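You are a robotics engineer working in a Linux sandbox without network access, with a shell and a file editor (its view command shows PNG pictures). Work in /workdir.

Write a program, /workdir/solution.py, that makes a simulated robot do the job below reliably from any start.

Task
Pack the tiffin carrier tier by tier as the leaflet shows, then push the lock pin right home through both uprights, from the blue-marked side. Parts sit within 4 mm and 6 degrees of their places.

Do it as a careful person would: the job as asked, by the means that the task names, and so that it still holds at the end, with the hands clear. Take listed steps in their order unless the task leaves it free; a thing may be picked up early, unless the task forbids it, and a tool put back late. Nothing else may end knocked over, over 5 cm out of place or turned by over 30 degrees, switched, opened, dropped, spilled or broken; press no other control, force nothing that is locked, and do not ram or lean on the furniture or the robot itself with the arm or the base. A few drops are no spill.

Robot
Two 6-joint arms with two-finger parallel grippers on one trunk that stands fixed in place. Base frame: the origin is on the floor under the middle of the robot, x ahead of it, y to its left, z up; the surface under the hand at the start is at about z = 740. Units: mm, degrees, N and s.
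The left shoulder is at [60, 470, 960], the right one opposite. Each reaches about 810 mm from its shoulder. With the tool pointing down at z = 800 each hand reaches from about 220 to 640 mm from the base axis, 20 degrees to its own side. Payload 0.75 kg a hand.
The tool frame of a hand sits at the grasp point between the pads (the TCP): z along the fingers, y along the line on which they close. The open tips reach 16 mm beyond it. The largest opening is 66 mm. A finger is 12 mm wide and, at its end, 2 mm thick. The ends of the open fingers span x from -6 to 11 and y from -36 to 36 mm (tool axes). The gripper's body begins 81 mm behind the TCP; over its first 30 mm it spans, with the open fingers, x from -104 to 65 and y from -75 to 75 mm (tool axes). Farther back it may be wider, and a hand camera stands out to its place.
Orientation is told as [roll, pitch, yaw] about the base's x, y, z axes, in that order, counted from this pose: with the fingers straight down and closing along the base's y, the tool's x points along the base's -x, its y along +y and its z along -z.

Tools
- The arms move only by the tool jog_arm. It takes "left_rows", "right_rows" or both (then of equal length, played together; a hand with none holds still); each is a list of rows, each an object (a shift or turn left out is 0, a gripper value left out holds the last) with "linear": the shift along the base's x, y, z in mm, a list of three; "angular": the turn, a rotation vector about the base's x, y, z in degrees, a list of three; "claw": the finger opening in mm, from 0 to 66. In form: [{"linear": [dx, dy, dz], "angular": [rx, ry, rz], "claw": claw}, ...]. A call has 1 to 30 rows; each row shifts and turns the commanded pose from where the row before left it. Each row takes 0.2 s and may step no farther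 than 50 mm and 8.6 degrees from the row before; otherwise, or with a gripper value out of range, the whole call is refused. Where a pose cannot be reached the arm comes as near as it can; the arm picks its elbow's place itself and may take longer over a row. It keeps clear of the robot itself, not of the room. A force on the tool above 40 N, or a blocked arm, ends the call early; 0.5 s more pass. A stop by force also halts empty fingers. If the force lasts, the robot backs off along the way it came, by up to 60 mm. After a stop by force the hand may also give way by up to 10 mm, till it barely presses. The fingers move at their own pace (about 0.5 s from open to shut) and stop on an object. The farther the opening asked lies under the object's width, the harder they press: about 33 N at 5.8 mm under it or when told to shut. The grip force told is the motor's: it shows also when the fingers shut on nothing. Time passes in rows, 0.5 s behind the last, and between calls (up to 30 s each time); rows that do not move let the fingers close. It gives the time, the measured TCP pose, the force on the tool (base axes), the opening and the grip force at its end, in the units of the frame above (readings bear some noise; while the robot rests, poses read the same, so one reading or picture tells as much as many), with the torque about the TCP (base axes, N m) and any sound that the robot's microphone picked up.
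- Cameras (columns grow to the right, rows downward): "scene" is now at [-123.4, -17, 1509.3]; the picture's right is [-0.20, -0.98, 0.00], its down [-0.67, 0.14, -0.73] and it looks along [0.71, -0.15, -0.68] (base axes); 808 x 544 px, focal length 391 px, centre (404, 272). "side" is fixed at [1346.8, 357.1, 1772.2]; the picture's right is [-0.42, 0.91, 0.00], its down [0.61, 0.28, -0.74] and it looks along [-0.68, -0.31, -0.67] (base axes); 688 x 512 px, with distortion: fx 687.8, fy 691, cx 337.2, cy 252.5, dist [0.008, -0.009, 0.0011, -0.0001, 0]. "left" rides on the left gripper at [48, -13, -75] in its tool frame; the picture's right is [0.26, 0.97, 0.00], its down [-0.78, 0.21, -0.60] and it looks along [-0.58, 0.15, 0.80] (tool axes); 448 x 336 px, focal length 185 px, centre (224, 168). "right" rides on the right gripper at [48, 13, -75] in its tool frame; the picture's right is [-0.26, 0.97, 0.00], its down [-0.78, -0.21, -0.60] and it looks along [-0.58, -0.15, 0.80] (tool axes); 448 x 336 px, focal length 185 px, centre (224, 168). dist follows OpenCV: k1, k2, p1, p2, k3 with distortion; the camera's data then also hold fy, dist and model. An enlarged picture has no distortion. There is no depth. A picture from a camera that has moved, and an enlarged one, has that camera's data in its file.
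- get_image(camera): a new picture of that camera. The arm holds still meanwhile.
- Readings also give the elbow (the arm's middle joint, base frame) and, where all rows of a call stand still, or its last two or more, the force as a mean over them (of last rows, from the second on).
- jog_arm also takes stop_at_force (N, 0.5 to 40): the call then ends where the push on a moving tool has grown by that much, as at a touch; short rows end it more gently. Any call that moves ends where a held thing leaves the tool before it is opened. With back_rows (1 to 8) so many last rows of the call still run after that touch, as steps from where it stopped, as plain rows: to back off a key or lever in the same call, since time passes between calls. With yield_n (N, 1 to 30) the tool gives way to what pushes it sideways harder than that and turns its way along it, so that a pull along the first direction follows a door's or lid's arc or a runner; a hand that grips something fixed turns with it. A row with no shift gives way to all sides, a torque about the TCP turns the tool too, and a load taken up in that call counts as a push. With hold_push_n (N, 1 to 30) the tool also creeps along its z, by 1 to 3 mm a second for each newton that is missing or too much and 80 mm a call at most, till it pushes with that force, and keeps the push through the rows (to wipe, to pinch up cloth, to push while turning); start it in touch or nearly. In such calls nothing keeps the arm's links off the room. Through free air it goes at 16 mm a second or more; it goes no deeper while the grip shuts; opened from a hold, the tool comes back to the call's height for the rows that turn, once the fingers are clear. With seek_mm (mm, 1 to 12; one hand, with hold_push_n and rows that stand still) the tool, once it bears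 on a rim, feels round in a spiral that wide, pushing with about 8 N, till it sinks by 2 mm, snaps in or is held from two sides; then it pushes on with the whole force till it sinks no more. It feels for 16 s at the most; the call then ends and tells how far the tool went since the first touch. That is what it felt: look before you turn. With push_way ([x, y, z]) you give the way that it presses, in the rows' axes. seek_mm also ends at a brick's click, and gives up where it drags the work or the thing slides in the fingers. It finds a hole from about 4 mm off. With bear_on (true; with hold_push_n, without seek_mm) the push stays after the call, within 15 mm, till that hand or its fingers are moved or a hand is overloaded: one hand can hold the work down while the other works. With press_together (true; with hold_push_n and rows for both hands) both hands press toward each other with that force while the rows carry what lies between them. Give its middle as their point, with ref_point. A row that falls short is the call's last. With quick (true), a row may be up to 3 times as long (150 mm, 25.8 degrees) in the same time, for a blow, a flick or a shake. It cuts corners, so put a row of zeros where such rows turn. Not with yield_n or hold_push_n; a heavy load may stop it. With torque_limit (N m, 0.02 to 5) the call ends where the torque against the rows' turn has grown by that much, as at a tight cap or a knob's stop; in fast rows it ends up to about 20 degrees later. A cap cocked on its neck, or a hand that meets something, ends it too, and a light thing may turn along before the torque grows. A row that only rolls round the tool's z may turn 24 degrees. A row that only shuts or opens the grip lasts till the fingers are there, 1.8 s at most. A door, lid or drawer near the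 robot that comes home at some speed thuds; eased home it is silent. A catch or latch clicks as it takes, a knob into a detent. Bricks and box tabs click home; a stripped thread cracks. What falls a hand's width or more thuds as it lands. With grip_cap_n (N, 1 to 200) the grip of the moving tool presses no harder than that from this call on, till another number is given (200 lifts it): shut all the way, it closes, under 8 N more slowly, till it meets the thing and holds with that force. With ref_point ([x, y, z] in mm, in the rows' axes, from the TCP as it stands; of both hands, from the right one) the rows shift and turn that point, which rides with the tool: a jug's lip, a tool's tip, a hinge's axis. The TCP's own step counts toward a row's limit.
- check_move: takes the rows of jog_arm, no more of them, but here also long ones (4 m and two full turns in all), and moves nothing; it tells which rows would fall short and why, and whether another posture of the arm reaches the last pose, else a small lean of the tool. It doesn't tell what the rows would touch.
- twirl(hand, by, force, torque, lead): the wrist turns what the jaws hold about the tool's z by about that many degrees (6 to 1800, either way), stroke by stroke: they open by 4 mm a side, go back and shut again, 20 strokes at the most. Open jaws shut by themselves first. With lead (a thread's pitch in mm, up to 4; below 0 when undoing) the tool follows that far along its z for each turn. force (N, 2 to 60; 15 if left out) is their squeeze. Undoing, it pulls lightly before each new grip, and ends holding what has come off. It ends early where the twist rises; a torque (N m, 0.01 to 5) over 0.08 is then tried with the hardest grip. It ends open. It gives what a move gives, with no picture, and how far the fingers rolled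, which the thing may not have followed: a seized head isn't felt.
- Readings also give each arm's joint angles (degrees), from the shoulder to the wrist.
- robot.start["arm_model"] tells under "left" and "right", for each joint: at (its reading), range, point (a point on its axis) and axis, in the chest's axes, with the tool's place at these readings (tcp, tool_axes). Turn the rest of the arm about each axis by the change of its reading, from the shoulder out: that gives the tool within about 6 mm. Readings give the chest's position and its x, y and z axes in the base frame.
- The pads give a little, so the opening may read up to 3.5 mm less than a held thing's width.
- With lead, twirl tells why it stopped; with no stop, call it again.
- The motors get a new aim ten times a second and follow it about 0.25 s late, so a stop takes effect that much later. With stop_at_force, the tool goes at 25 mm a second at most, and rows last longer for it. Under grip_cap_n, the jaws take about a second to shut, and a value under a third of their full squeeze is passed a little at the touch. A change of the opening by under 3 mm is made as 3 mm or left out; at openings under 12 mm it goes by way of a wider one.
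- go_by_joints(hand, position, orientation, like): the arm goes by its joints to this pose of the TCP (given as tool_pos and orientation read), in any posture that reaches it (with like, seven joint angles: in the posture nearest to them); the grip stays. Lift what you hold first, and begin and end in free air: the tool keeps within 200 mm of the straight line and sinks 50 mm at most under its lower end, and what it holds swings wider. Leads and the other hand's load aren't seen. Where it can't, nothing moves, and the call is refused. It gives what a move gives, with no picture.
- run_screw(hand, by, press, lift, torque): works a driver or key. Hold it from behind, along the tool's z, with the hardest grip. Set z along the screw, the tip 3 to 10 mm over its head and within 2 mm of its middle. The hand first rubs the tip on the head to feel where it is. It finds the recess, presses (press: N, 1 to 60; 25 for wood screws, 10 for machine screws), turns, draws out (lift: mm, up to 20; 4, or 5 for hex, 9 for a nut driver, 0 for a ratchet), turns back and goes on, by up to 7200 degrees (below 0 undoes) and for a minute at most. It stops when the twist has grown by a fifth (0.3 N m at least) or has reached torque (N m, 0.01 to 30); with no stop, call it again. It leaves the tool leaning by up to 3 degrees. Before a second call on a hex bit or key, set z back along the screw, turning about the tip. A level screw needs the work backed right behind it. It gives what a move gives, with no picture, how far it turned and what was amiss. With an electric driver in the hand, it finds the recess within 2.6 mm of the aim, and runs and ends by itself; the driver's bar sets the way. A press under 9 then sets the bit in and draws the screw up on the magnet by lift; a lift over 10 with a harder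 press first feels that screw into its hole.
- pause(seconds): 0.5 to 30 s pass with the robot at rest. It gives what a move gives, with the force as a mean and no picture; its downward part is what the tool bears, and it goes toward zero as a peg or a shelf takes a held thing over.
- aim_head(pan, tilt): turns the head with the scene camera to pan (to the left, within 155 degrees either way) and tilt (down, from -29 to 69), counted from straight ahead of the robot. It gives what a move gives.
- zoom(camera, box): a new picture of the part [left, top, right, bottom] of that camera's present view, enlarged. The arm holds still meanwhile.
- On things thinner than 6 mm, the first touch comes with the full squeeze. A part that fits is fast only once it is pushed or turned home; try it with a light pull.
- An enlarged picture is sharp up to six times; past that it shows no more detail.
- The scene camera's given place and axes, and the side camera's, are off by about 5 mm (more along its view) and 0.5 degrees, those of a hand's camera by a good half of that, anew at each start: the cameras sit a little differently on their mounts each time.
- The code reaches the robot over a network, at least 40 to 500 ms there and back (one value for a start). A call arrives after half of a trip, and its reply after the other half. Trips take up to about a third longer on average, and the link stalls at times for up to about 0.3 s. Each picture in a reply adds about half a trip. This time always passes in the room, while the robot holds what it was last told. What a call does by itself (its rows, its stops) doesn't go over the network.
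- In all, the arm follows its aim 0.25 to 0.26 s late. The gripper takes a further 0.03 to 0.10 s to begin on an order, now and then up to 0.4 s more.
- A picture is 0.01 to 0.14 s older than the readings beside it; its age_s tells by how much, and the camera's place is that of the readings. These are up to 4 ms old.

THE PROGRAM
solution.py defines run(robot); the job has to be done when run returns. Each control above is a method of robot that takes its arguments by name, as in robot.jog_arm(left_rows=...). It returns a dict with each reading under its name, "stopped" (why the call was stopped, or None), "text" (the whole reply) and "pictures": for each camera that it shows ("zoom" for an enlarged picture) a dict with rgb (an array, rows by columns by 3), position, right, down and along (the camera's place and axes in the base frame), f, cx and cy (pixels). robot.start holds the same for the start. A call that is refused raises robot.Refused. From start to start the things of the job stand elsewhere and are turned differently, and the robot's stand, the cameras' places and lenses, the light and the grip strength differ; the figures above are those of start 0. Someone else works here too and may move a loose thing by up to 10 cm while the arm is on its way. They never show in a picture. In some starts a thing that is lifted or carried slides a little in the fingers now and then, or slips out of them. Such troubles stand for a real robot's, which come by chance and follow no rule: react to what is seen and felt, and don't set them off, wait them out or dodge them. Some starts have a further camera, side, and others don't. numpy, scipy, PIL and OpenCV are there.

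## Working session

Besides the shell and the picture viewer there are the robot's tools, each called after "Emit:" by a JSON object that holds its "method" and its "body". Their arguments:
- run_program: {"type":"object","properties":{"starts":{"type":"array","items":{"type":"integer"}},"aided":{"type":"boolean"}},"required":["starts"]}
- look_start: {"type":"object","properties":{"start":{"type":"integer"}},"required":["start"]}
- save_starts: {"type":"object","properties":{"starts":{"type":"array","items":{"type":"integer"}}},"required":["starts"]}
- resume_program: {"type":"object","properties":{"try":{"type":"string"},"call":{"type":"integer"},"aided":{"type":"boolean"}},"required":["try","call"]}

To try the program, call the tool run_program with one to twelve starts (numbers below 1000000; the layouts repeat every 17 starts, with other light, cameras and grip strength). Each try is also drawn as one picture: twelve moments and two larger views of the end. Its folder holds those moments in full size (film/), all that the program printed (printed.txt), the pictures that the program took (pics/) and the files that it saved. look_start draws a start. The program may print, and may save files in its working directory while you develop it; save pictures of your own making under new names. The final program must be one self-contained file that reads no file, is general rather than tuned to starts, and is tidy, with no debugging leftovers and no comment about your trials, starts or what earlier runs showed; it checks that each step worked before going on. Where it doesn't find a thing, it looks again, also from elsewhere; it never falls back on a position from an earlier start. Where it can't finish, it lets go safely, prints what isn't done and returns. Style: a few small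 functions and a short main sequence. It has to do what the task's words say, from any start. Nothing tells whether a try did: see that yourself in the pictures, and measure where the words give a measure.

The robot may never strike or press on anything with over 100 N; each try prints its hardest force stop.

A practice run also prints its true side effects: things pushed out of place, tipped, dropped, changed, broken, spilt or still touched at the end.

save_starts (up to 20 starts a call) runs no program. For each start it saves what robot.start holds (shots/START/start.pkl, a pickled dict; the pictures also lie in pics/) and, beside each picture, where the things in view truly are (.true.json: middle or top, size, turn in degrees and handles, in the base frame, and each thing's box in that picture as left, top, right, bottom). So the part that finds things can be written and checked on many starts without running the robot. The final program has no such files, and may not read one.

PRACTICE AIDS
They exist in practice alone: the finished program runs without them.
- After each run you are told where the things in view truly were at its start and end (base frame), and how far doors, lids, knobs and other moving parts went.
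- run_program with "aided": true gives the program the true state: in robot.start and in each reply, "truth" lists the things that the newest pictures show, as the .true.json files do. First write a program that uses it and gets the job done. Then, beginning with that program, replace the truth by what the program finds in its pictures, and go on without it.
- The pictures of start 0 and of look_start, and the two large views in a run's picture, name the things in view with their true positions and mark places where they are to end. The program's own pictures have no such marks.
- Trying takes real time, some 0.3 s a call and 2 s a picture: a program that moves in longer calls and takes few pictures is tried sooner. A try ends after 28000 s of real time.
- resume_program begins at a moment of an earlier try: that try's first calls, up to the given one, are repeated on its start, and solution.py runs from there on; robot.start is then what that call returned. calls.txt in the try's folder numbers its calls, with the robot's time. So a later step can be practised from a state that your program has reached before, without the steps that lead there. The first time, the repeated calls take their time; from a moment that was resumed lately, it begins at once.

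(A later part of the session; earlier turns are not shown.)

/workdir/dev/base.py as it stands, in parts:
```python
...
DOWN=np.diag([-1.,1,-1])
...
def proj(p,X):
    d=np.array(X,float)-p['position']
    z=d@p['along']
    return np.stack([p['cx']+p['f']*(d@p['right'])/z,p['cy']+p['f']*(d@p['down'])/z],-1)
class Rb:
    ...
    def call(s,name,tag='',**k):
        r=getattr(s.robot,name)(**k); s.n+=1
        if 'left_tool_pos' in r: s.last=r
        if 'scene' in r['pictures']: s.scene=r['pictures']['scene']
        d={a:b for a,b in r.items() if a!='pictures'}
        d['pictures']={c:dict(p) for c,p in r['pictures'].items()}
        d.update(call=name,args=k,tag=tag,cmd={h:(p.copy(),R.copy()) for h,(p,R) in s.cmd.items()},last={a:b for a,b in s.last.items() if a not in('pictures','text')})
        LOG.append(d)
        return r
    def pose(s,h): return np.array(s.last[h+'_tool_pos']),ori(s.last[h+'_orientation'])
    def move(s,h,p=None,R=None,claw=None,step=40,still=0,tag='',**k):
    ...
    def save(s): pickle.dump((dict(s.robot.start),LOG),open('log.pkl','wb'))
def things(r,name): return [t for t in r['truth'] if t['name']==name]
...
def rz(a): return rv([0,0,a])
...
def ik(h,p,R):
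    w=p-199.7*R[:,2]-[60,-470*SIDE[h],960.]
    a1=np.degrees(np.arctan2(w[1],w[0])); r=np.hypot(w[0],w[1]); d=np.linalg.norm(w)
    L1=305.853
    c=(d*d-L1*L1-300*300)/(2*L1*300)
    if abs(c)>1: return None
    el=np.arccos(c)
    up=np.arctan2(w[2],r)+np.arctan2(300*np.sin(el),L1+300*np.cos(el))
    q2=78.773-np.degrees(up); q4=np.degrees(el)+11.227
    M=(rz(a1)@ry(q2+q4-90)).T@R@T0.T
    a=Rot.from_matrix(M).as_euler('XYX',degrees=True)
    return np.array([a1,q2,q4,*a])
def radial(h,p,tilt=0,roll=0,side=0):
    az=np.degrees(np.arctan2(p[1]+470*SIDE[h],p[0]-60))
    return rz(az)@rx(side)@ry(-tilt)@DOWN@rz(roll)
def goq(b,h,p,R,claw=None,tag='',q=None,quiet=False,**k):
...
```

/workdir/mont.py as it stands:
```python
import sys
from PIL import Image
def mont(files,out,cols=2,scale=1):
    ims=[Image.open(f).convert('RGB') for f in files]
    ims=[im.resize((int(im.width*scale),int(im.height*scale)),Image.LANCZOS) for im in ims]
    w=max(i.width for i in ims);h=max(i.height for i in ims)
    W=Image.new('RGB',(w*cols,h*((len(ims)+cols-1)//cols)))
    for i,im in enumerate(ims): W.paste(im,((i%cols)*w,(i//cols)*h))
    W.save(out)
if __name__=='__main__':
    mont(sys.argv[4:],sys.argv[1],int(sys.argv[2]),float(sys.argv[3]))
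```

View /workdir/pics/a.png

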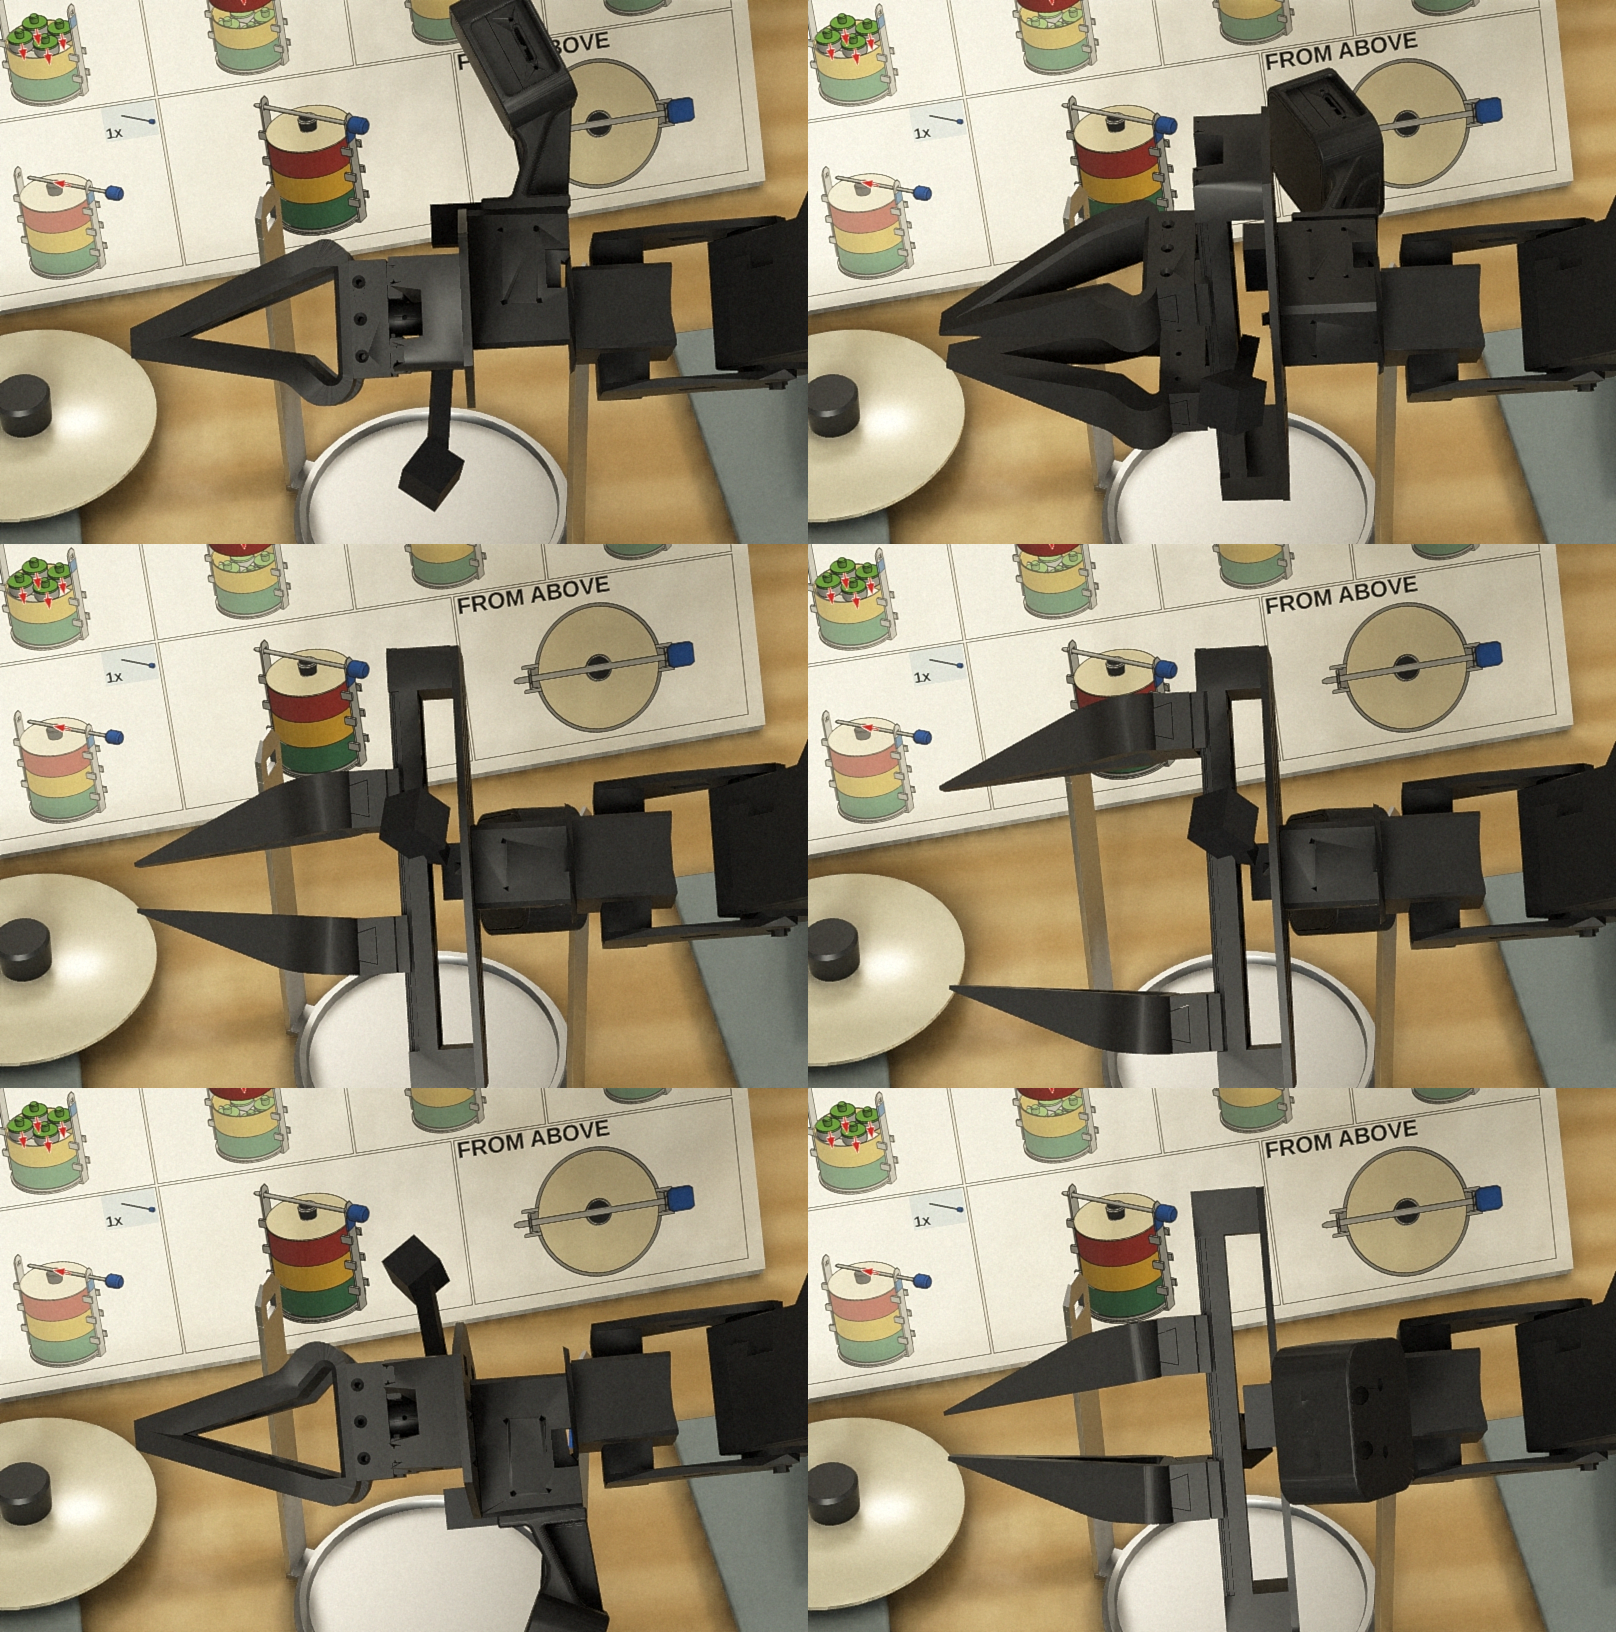

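```bash
cd /workdir; cat >> dev/base.py <<'E'
def look(b,h,X,dist,tilt,roll=0,yaw=0,size=None,tag='',full=True):
    X=np.array(X,float)
    R=rz(yaw)@radial(h,X,tilt,roll)
    p=X-R@[15,0,dist]
    goq(b,h,p,R,tag=tag)
    pic=b.call('get_image',camera=h,tag=tag)['pictures'][h]
    if size:
        c=proj(pic,X); w=size*185/np.linalg.norm(X-pic['position']); 
        box=[max(0,c[0]-w),max(0,c[1]-w*.75),c[0]+w,c[1]+w*.75]
        b.call('zoom',camera=h,box=[float(v) for v in box],tag=tag)
E
cat > dev/e3.py <<'E'
def run(robot):
    b=Rb(robot); T=robot.start
    goq(b,'left',[250,520,1080],DOWN)
    fr=things(T,'tiffin frame')[0]; c=np.array(fr['centre']); u=rz(fr['yaw'])[:,0]
    blue=c+u*67; blue[2]=900
    goq(b,'right',[380,-300,1040],radial('right',[380,-300],45))
    look(b,'right',blue,50,70,yaw=20,size=45,tag='blue')
    look(b,'right',blue,50,50,yaw=-30,size=45,tag='blue2')
    goq(b,'right',[380,-300,1040],radial('right',[380,-300],45))
    look(b,'right',[c[0],c[1],750],230,20,size=110,tag='base')
    goq(b,'right',[380,-300,1000],radial('right',[380,-300],30))
    pin=np.array(things(T,'lock pin')[0]['centre'])
    look(b,'right',pin,130,0,roll=-20,size=110,tag='pin')
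    look(b,'right',pin+[0,-70,0],60,0,roll=-20,size=45,tag='pin')
    look(b,'right',pin+[0,70,0],60,0,roll=-30,size=45,tag='pin')
    look(b,'right',[398,-572,760],80,0,size=75,tag='rice')
    look(b,'right',[398,-572,760],80,50,size=75,tag='rice')
    goq(b,'right',[300,-300,1000],radial('right',[300,-300],30))
    look(b,'right',[354,-163,757],70,55,size=45,tag='pot')
    goq(b,'right',[250,-560,1080],DOWN)
    goq(b,'left',[380,200,1000],radial('left',[380,200],30))
    look(b,'left',blue,60,70,yaw=10,size=45,tag='blue3')
    goq(b,'left',[380,200,1000],radial('left',[380,200],30))
    look(b,'left',[397,118,790],110,0,size=100,tag='green')
    look(b,'left',[392,264,790],110,0,size=100,tag='yellow')
    look(b,'left',[392+50,264-47,790],60,0,size=40,tag='lug')
    look(b,'left',[392-50,264+47,785],70,50,size=45,tag='lug')
    b.save()
E
cat dev/base.py dev/e3.py > solution.py
```

```text
(no output)
```

Emit:
{"method": "run_program", "body": {"starts": [0], "aided": true}}

```text
start 0: the program crashed; ended at 39 s after 25 calls; force stops 0; side effects: none; picture: runs/007_start0/film.png
truly, at the start (base frame, mm): tiffin frame middle [528.0, -103.0, 829.0], turned -121.0 degrees; green tier middle [397.0, 118.0, 773.0], turned 47.0 degrees; rice box middle [398.0, -572.0, 757.0], turned -169.0 degrees; rice box middle [584.0, -439.0, 766.0], turned -90.0 degrees; yellow tier middle [392.0, 264.0, 773.0], turned -43.0 degrees; chutney pot middle [352.0, -58.0, 757.0], turned 2.0 degrees; chutney pot middle [429.0, -345.0, 766.0], turned 83.0 degrees; chutney pot middle [427.0, -406.0, 766.0], turned -90.0 degrees; chutney pot middle [354.0, -163.0, 757.0], turned -118.0 degrees; red tier middle [538.0, 269.0, 773.0], turned 47.0 degrees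; curry box middle [548.0, -328.0, 766.0], turned 169.0 degrees; curry box middle [504.0, -439.0, 766.0], turned -90.0 degrees; tiffin lid middle [609.0, 77.0, 762.0], turned -172.0 degrees; lock pin middle [363.0, -372.0, 761.0], turned 93.0 degrees; pot board middle [475.0, -370.0, 750.0], turned -90.0 degrees; tier board middle [468.0, 194.0, 744.0], turned -88.0 degrees
truly, at the end (base frame, mm): tiffin frame middle [528.0, -103.0, 829.0], turned -121.0 degrees; green tier middle [397.0, 118.0, 773.0], turned 47.0 degrees; rice box middle [398.0, -572.0, 757.0], turned -169.0 degrees; rice box middle [584.0, -439.0, 766.0], turned -90.0 degrees; yellow tier middle [392.0, 264.0, 773.0], turned -43.0 degrees; chutney pot middle [352.0, -58.0, 757.0], turned 2.0 degrees; chutney pot middle [429.0, -345.0, 766.0], turned 83.0 degrees; chutney pot middle [427.0, -406.0, 766.0], turned -90.0 degrees; chutney pot middle [354.0, -163.0, 757.0], turned -118.0 degrees; red tier middle [538.0, 269.0, 773.0], turned 47.0 degrees; curry box middle [548.0, -328.0, 766.0], turned 169.0 degrees; curry box middle [504.0, -439.0, 766.0], turned -90.0 degrees; tiffin lid middle [609.0, 77.0, 762.0], turned -172.0 degrees; lock pin middle [363.0, -372.0, 761.0], turned 93.0 degrees; pot board middle [475.0, -370.0, 750.0], turned -90.0 degrees
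1  left cmd [ 250.  520. 1080.] err [ 0.5 -0.5  8.9] [-1.3  0.3  0. ] F [5.0, 1.2, 4.4] w 66.0 None
2  right cmd [ 380. -300. 1040.] err [ 1.2 -0.7 -0.5] [0.  0.6 0. ] F [6.5, 1.5, 2.0] w 66.0 None
3 blue right cmd [ 469.8 -194.9  931.2] err [-4.8  1.  -4.6] [-0.1  1.1  0.8] F [-6.1, -1.8, 3.5] w 66.0 None
6 blue2 right cmd [ 465.  -163.2  943.6] err [ 0.2 -5.4 -9.5] [-1.   0.7  0.1] F [-0.6, -2.5, -1.4] w 66.0 None
9  right cmd [ 380. -300. 1040.] err [ 1.8  0.6 -1. ] [0.1 0.1 0.2] F [4.8, 4.0, 2.7] w 66.0 None
10 base right cmd [ 477.2 -142.8  971.3] err [-3.1 -4.8 -5.8] [0.1 0.6 0.3] F [-7.2, -7.2, -2.4] w 66.0 None
13  right cmd [ 380. -300. 1000.] err [ 0.1  0.1 -3.1] [0.4 0.5 0.3] F [4.4, 3.8, 1.5] w 66.0 None
14 pin right cmd [ 374.8 -362.8  891. ] err [-3.7 -0.5  2.2] [ 0.8  0.3 -0. ] F [-7.2, -1.6, -0.5] w 66.0 None
17 pin right cmd [ 376.6 -435.6  821. ] err [-1.3  0.5  6.3] [ 0.9 -0.6  0. ] F [1.7, 0.3, 3.5] w 66.0 None
20 pin right cmd [ 370.7 -289.1  821. ] err [-6.  -4.2  1.8] [ 0.7  0.8 -0.4] F [-6.4, -3.4, 1.5] w 66.0 None
23 rice right cmd [ 412.4 -576.3  840. ] err [-7.5  5.9 -6.4] [0.9 0.9 0.8] F [0.8, -0.3, -4.5] w 66.0 None
Traceback (most recent call last):
  File "solution.py", line 117, in run
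    look(b,'right',[398,-572,760],80,50,size=75,tag='rice')
    ~~~~^^^^^^^^^^^^^^^^^^^^^^^^^^^^^^^^^^^^^^^^^^^^^^^^^^^
  File "solution.py", line 95, in look
    goq(b,h,p,R,tag=tag)
    ~~~^^^^^^^^^^^^^^^^^
  File "solution.py", line 77, in goq
    assert q1 is not None and abs(q1[5])<176 and abs(q1[3])<176 and q1[4]<126,(q1,p)
           ^^^^^^^^^^^^^^^^^^^^^^^^^^^^^^^^^^^^^^^^^^^^^^^^^^^^^^^^^^^^^^^^^^
AssertionError: (array([ -16.79250912,    8.51900232,  162.83443221, -180.        ,
         41.35343453,  180.        ]), array([ 348.56040314, -557.08035834,  822.91367542]))
```

```bash
cd /workdir; P=runs/007_start0/pics; python3 mont.py pics/a.png 4 1 $(ls $P/*zoom.png)
```

```text
(no output)
```

View /workdir/pics/a.png

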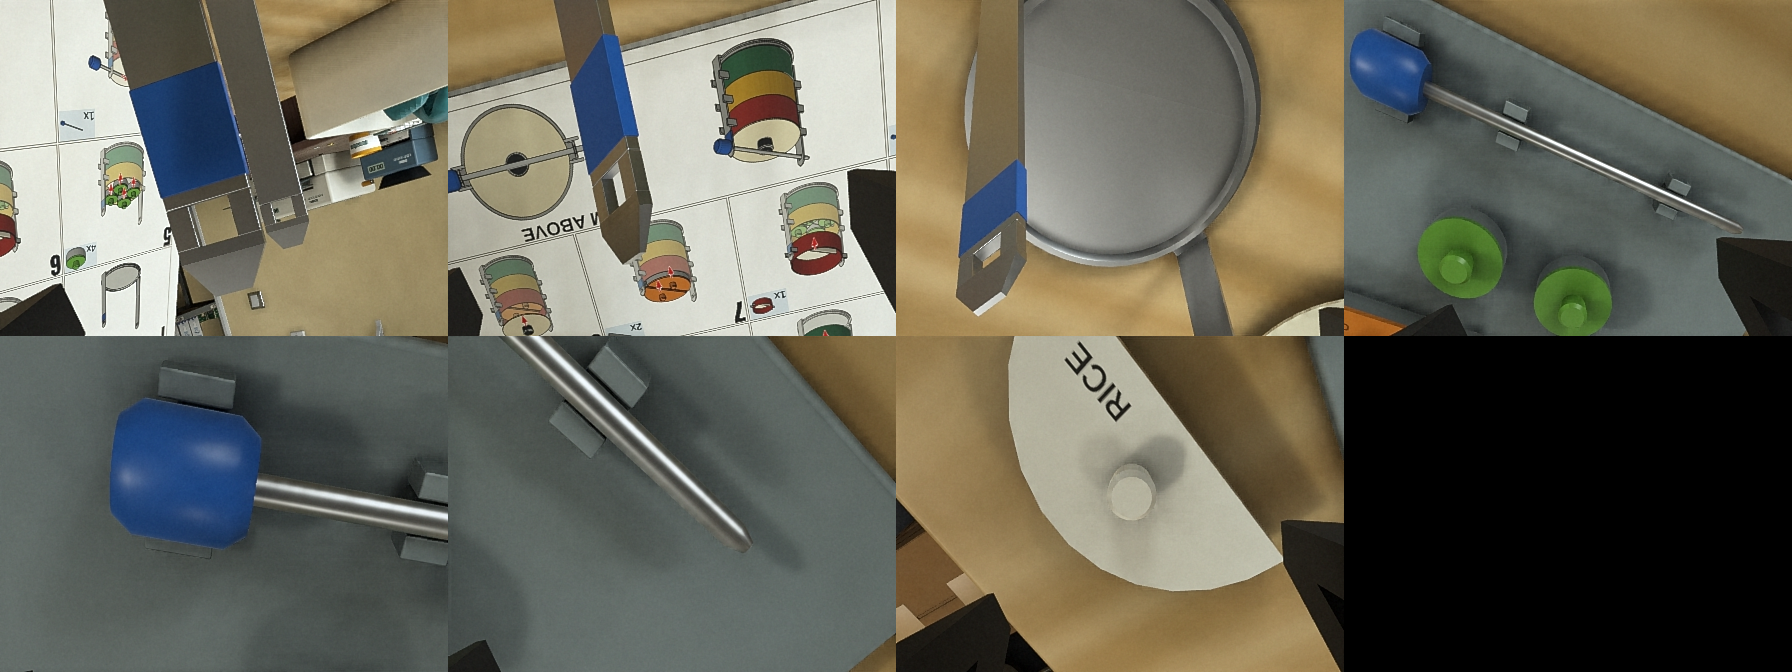

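```bash
cd /workdir; python3 - <<'E'
s=open('dev/base.py').read()
s=s.replace("    return np.array([a1,q2,q4,*a])","    if abs(a[0])>110: a=np.array([a[0]-180*np.sign(a[0]),-a[1],a[2]-180*np.sign(a[2])])\n    return np.array([a1,q2,q4,*a])")
open('dev/base.py','w').write(s)
s=open('dev/e3.py').read()
s=s.replace("    look(b,'right',[398,-572,760],80,50,size=75,tag='rice')","    look(b,'right',[398,-572,760],80,0,roll=90,size=75,tag='rice')\n    look(b,'right',[504,-439,770],80,0,size=75,tag='curry')\n    look(b,'right',[504,-439,770],80,45,size=75,tag='curry')")
s=s.replace("    b.save()","    look(b,'left',[609,77,765],120,25,size=85,tag='lid')\n    b.save()")
open('dev/e3.py','w').write(s)
E
cat dev/base.py dev/e3.py > solution.py
```

```text
(no output)
```

Emit:
{"method": "run_program", "body": {"starts": [0], "aided": true}}

```text
start 0: the program crashed; ended at 39 s after 28 calls; force stops 0; side effects: none; picture: runs/008_start0/film.png
truly, at the start (base frame, mm): tiffin frame middle [528.0, -103.0, 829.0], turned -121.0 degrees; green tier middle [397.0, 118.0, 773.0], turned 47.0 degrees; rice box middle [398.0, -572.0, 757.0], turned -169.0 degrees; rice box middle [584.0, -439.0, 766.0], turned -90.0 degrees; yellow tier middle [392.0, 264.0, 773.0], turned -43.0 degrees; chutney pot middle [352.0, -58.0, 757.0], turned 2.0 degrees; chutney pot middle [429.0, -345.0, 766.0], turned 83.0 degrees; chutney pot middle [427.0, -406.0, 766.0], turned -90.0 degrees; chutney pot middle [354.0, -163.0, 757.0], turned -118.0 degrees; red tier middle [538.0, 269.0, 773.0], turned 47.0 degrees; curry box middle [548.0, -328.0, 766.0], turned 169.0 degrees; curry box middle [504.0, -439.0, 766.0], turned -90.0 degrees; tiffin lid middle [609.0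, 77.0, 762.0], turned -172.0 degrees; lock pin middle [363.0, -372.0, 761.0], turned 93.0 degrees; pot board middle [475.0, -370.0, 750.0], turned -90.0 degrees; tier board middle [468.0, 194.0, 744.0], turned -88.0 degrees
truly, at the end (base frame, mm): tiffin frame middle [528.0, -103.0, 829.0], turned -121.0 degrees; green tier middle [397.0, 118.0, 773.0], turned 47.0 degrees; rice box middle [398.0, -572.0, 757.0], turned -169.0 degrees; rice box middle [584.0, -439.0, 766.0], turned -90.0 degrees; yellow tier middle [392.0, 264.0, 773.0], turned -43.0 degrees; chutney pot middle [352.0, -58.0, 757.0], turned 2.0 degrees; chutney pot middle [429.0, -345.0, 766.0], turned 83.0 degrees; chutney pot middle [427.0, -406.0, 766.0], turned -90.0 degrees; chutney pot middle [354.0, -163.0, 757.0], turned -118.0 degrees; red tier middle [538.0, 269.0, 773.0], turned 47.0 degrees; curry box middle [548.0, -328.0, 766.0], turned 169.0 degrees; curry box middle [504.0, -439.0, 766.0], turned -90.0 degrees; tiffin lid middle [609.0, 77.0, 762.0], turned -172.0 degrees; lock pin middle [363.0, -372.0, 761.0], turned 93.0 degrees; pot board middle [475.0, -370.0, 750.0], turned -90.0 degrees
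1  left cmd [ 250.  520. 1080.] err [ 0.9 -0.3  9. ] [-1.3  0.4  0.1] F [5.2, 1.2, 4.5] w 66.0 None
2  right cmd [ 380. -300. 1040.] err [ 1.5 -1.  -0. ] [ 0.3  0.7 -0.4] F [5.6, 2.6, 1.8] w 66.0 None
3 blue right cmd [ 469.8 -194.9  931.2] err [ -9.8 -83.2  79.6] [-13.2   4.3 -26.3] F [-6.7, -1.8, -1.1] w 66.0 None
6 blue2 right cmd [ 465.  -163.2  943.6] err [  -2.9 -115.3   67.1] [-4.6 -9.6 24.9] F [-5.8, -4.0, -0.7] w 66.0 None
9  right cmd [ 380. -300. 1040.] err [   1.4 -116.4   63.9] [ 2.8 -8.9 24.9] F [-0.7, 0.6, -4.7] w 66.0 None
10 base right cmd [ 477.2 -142.8  971.3] err [  -1.6 -118.3   66. ] [12.8 -2.4 24. ] F [-8.7, -3.3, -4.0] w 66.0 None
13  right cmd [ 380. -300. 1000.] err [   3.6 -117.6   68.8] [ 8.2 -6.4 25.1] F [6.5, -0.1, 2.4] w 66.0 None
14 pin right cmd [ 374.8 -362.8  891. ] err [  -1.1 -114.3   72.2] [19.3  1.9 19.5] F [-7.0, 1.3, -1.4] w 66.0 None
17 pin right cmd [ 376.6 -435.6  821. ] err [  -0.4 -114.9   75.7] [18.9 -2.5 19.9] F [1.2, -0.2, 3.6] w 66.0 None
20 pin right cmd [ 370.7 -289.1  821. ] err [  -0.  -116.4   73.4] [17.5  8.5 19.2] F [0.9, 0.2, 0.6] w 66.0 None
23 rice right cmd [ 412.4 -576.3  840. ] err [  -4.  -108.7   69.1] [ 12.6 -13.8  20.4] F [-6.0, 5.1, 0.0] w 66.0 None
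26 rice right cmd [ 393.7 -586.4  840. ] err [  -1.2 -115.4   67.7] [-13.5 -11.   19.9] F [7.0, -7.1, -0.8] w 66.0 None
Traceback (most recent call last):
  File "solution.py", line 118, in run
    look(b,'right',[398,-572,760],80,0,roll=90,size=75,tag='rice')
    ~~~~^^^^^^^^^^^^^^^^^^^^^^^^^^^^^^^^^^^^^^^^^^^^^^^^^^^^^^^^^^
  File "solution.py", line 101, in look
    b.call('zoom',camera=h,box=[float(v) for v in box],tag=tag)
    ~~~~~~^^^^^^^^^^^^^^^^^^^^^^^^^^^^^^^^^^^^^^^^^^^^^^^^^^^^^
  File "solution.py", line 18, in call
    r=getattr(s.robot,name)(**k); s.n+=1
Refused: -162.8633736347964 is not a number from 0 to 336
```

```bash
cd /workdir; P=runs/008_start0/pics; python3 mont.py pics/a.png 4 1 $(ls $P/*zoom.png | tail -n +8)
```

```text
Traceback (most recent call last):
  File "/workdir/mont.py", line 11, in <module>
    mont(sys.argv[4:],sys.argv[1],int(sys.argv[2]),float(sys.argv[3]))
    ~~~~^^^^^^^^^^^^^^^^^^^^^^^^^^^^^^^^^^^^^^^^^^^^^^^^^^^^^^^^^^^^^^
  File "/workdir/mont.py", line 6, in mont
    w=max(i.width for i in ims);h=max(i.height for i in ims)
ValueError: max() iterable argument is empty
```

View /workdir/pics/a.png

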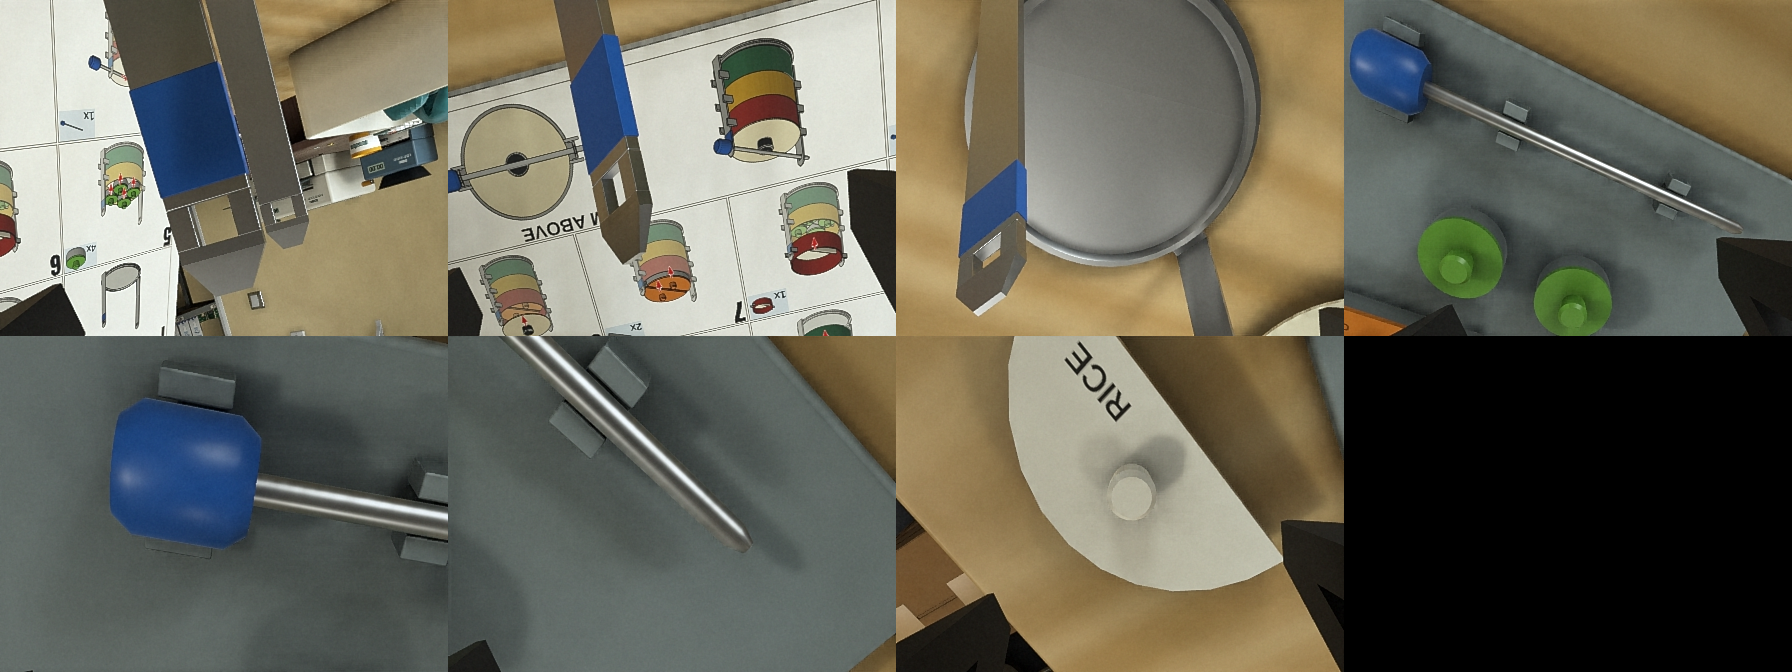

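```bash
cd /workdir; cat >> dev/base.py <<'E'
def run(robot):
    b=Rb(robot)
    try: main(b,robot.start)
    except Exception:
        import traceback; traceback.print_exc()
    b.save()
E
python3 - <<'E'
s=open('/workdir/dev/base.py').read()
s=s.replace("    if abs(a[0])>110: a=np.array([a[0]-180*np.sign(a[0]),-a[1],a[2]-180*np.sign(a[2])])\n","")
s=s.replace("box=[max(0,c[0]-w),max(0,c[1]-w*.75),c[0]+w,c[1]+w*.75]","box=[max(0,c[0]-w),max(0,c[1]-w*.75),min(448,c[0]+w),min(336,c[1]+w*.75)]")
s=s.replace("        return r\n    def pose","        ex=[l for l in r['text'].split('\\n') if not l.startswith(('left_','right_','chest','head','t:','left j','right j','taken')) and 'times;' not in l]\n        if ex: print('   TEXT',ex)\n        return r\n    def pose")
open('/workdir/dev/base.py','w').write(s)
E
cat > dev/e3.py <<'E'
def main(b,T):
    goq(b,'left',[250,520,1080],DOWN)
    fr=things(T,'tiffin frame')[0]; c=np.array(fr['centre']); u=rz(fr['yaw'])[:,0]
    blue=c+u*67; blue[2]=900
    goq(b,'right',[380,-300,1000],radial('right',[380,-300],0))
    look(b,'right',[398,-572,760],100,0,roll=90,size=75,tag='rice')
    look(b,'right',[504,-439,770],100,0,size=75,tag='curry')
    look(b,'right',[584,-439,770],100,35,size=75,tag='rice')
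    goq(b,'right',[380,-300,1000],radial('right',[380,-300],0))
    look(b,'right',[352,-58,757],70,35,size=45,tag='pot')
    look(b,'right',[352,-58,757],70,0,size=45,tag='pot')
    goq(b,'right',[380,-300,1000],radial('right',[380,-300],0))
    goq(b,'right',[250,-560,1080],DOWN)
    goq(b,'left',[380,200,1000],radial('left',[380,200],30))
    look(b,'left',blue,60,60,yaw=0,size=45,tag='blue3')
    look(b,'left',blue-u*134,60,50,yaw=0,size=45,tag='blue3')
    goq(b,'left',[380,200,1000],radial('left',[380,200],30))
    look(b,'left',[397,118,790],130,0,size=100,tag='green')
    look(b,'left',[392,264,790],130,0,size=100,tag='yellow')
    look(b,'left',[392+50,264-47,790],70,0,size=40,tag='lug')
    look(b,'left',[538-46,269-50,785],70,30,size=45,tag='lug')
    look(b,'left',[609,77,765],120,25,size=85,tag='lid')
E
cat dev/base.py dev/e3.py > solution.py
```

```text
(no output)
```

Emit:
{"method": "run_program", "body": {"starts": [0], "aided": true}}

```text
start 0: the program ran to its end; ended at 65 s after 43 calls; force stops 0; side effects: none; picture: runs/009_start0/film.png
truly, at the start (base frame, mm): tiffin frame middle [528.0, -103.0, 829.0], turned -121.0 degrees; green tier middle [397.0, 118.0, 773.0], turned 47.0 degrees; rice box middle [398.0, -572.0, 757.0], turned -169.0 degrees; rice box middle [584.0, -439.0, 766.0], turned -90.0 degrees; yellow tier middle [392.0, 264.0, 773.0], turned -43.0 degrees; chutney pot middle [352.0, -58.0, 757.0], turned 2.0 degrees; chutney pot middle [429.0, -345.0, 766.0], turned 83.0 degrees; chutney pot middle [427.0, -406.0, 766.0], turned -90.0 degrees; chutney pot middle [354.0, -163.0, 757.0], turned -118.0 degrees; red tier middle [538.0, 269.0, 773.0], turned 47.0 degrees; curry box middle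 [548.0, -328.0, 766.0], turned 169.0 degrees; curry box middle [504.0, -439.0, 766.0], turned -90.0 degrees; tiffin lid middle [609.0, 77.0, 762.0], turned -172.0 degrees; lock pin middle [363.0, -372.0, 761.0], turned 93.0 degrees; pot board middle [475.0, -370.0, 750.0], turned -90.0 degrees; tier board middle [468.0, 194.0, 744.0], turned -88.0 degrees
truly, at the end (base frame, mm): tiffin frame middle [528.0, -103.0, 829.0], turned -121.0 degrees; green tier middle [397.0, 118.0, 773.0], turned 47.0 degrees; rice box middle [398.0, -572.0, 757.0], turned -169.0 degrees; rice box middle [584.0, -439.0, 766.0], turned -90.0 degrees; yellow tier middle [392.0, 264.0, 773.0], turned -43.0 degrees; chutney pot middle [352.0, -58.0, 757.0], turned 2.0 degrees; chutney pot middle [429.0, -345.0, 766.0], turned 83.0 degrees; chutney pot middle [427.0, -406.0, 766.0], turned -90.0 degrees; chutney pot middle [354.0, -163.0, 757.0], turned -118.0 degrees; red tier middle [538.0, 269.0, 773.0], turned 47.0 degrees; curry box middle [548.0, -328.0, 766.0], turned 169.0 degrees; curry box middle [504.0, -439.0, 766.0], turned -90.0 degrees; tiffin lid middle [609.0, 77.0, 762.0], turned -172.0 degrees; lock pin middle [363.0, -372.0, 761.0], turned 93.0 degrees; tier board middle [468.0, 194.0, 744.0], turned -88.0 degrees; tiffin leaflet middle [805.0, -99.0, 873.0], turned -87.0 degrees
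1  left cmd [ 250.  520. 1080.] err [ 0.5 -0.5  8.9] [-1.3  0.3  0. ] F [5.0, 1.2, 4.4] w 66.0 None
2  right cmd [ 380. -300. 1000.] err [ 1.6 -1.3 -2.6] [ 0.1  0.7 -0.7] F [8.8, 3.8, 1.4] w 66.0 None
3 rice right cmd [ 393.7 -586.4  860. ] err [-0.5  2.6  5.6] [-1.1  0.2  0.7] F [1.3, -0.2, 3.8] w 66.0 None
6 curry right cmd [ 519. -438.  870.] err [-4.6 -0.7 -0.9] [ 0.7  0.4 -0.7] F [-10.0, -1.7, 0.6] w 66.0 None
9 rice right cmd [ 539.  -441.7  860.5] err [-2.5  3.5 -8. ] [0.4 1.3 0.6] F [8.7, 0.8, -3.7] w 66.0 None
12  right cmd [ 380. -300. 1000.] err [-0.6 -2.4 -8.6] [0.  1.3 0.1] F [0.9, -0.2, -5.4] w 66.0 None
13 pot right cmd [335.9 -80.7 822.9] err [ 0.8 -0.9  1.7] [0.4 0.2 0.3] F [-0.3, 1.0, 3.7] w 66.0 None
16 pot right cmd [360.7 -45.8 827. ] err [-1.4 -5.2 -2.8] [ 0.1  0.3 -0.3] F [-6.4, -9.5, 1.7] w 66.0 None
19  right cmd [ 380. -300. 1000.] err [ 2.8  1.  -1. ] [0.4 0.5 0. ] F [7.6, 4.0, 1.0] w 66.0 None
20  right cmd [ 250. -560. 1080.] err [2.3 1.4 4.4] [ 0.5 -0.5 -0.1] F [4.8, -1.3, 3.2] w 66.0 None
21  left cmd [ 380.  200. 1000.] err [-4.2  7.4  0.8] [-0.2  1.2 -0.5] F [-5.6, 3.7, -1.2] w 66.0 None
22 blue3 left cmd [ 468.3 -123.8  943. ] err [-3.3  2.6 -5.5] [ 0.7  1.5 -1. ] F [-8.7, 9.8, 0.7] w 66.0 None
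25 blue3 left cmd [537.2 -19.6 950.1] err [  0.    1.9 -19.6] [ 0.6  1.6 -0.8] F [12.4, -11.6, -1.7] w 66.0 None
28  left cmd [ 380.  200. 1000.] err [-1.9 -1.4  0.1] [-0.3  1.2 -0.8] F [4.8, -6.4, 0.2] w 66.0 None
29 green left cmd [407.4 107.2 920. ] err [-4.   6.  -0.7] [-0.5  1.2  0.1] F [-6.7, 8.2, -1.4] w 66.0 None
32 yellow left cmd [404.7 256.1 920. ] err [-2.6 -0.2 -3.7] [-0.4  1.6  0. ] F [7.8, -6.0, -1.2] w 66.0 None
35 lug left cmd [454.5 208.7 860. ] err [-3.7  6.1  1.1] [-0.5  1.5  0.5] F [-7.4, 6.0, 1.0] w 66.0 None
38 lug left cmd [473.  230.1 853.1] err [-5.3 -0.5 -5.9] [-0.3  1.9 -0.8] F [7.5, -5.2, -4.6] w 66.0 None
41 lid left cmd [578.8  98.6 880.1] err [-4.9  6.2 -2.5] [-0.3  1.6 -0.4] F [-11.6, 8.6, -0.1] w 66.0 None
```

```bash
cd /workdir; P=runs/009_start0/pics; python3 mont.py pics/a.png 4 1 $(ls $P/*zoom.png)
```

```text
(no output)
```

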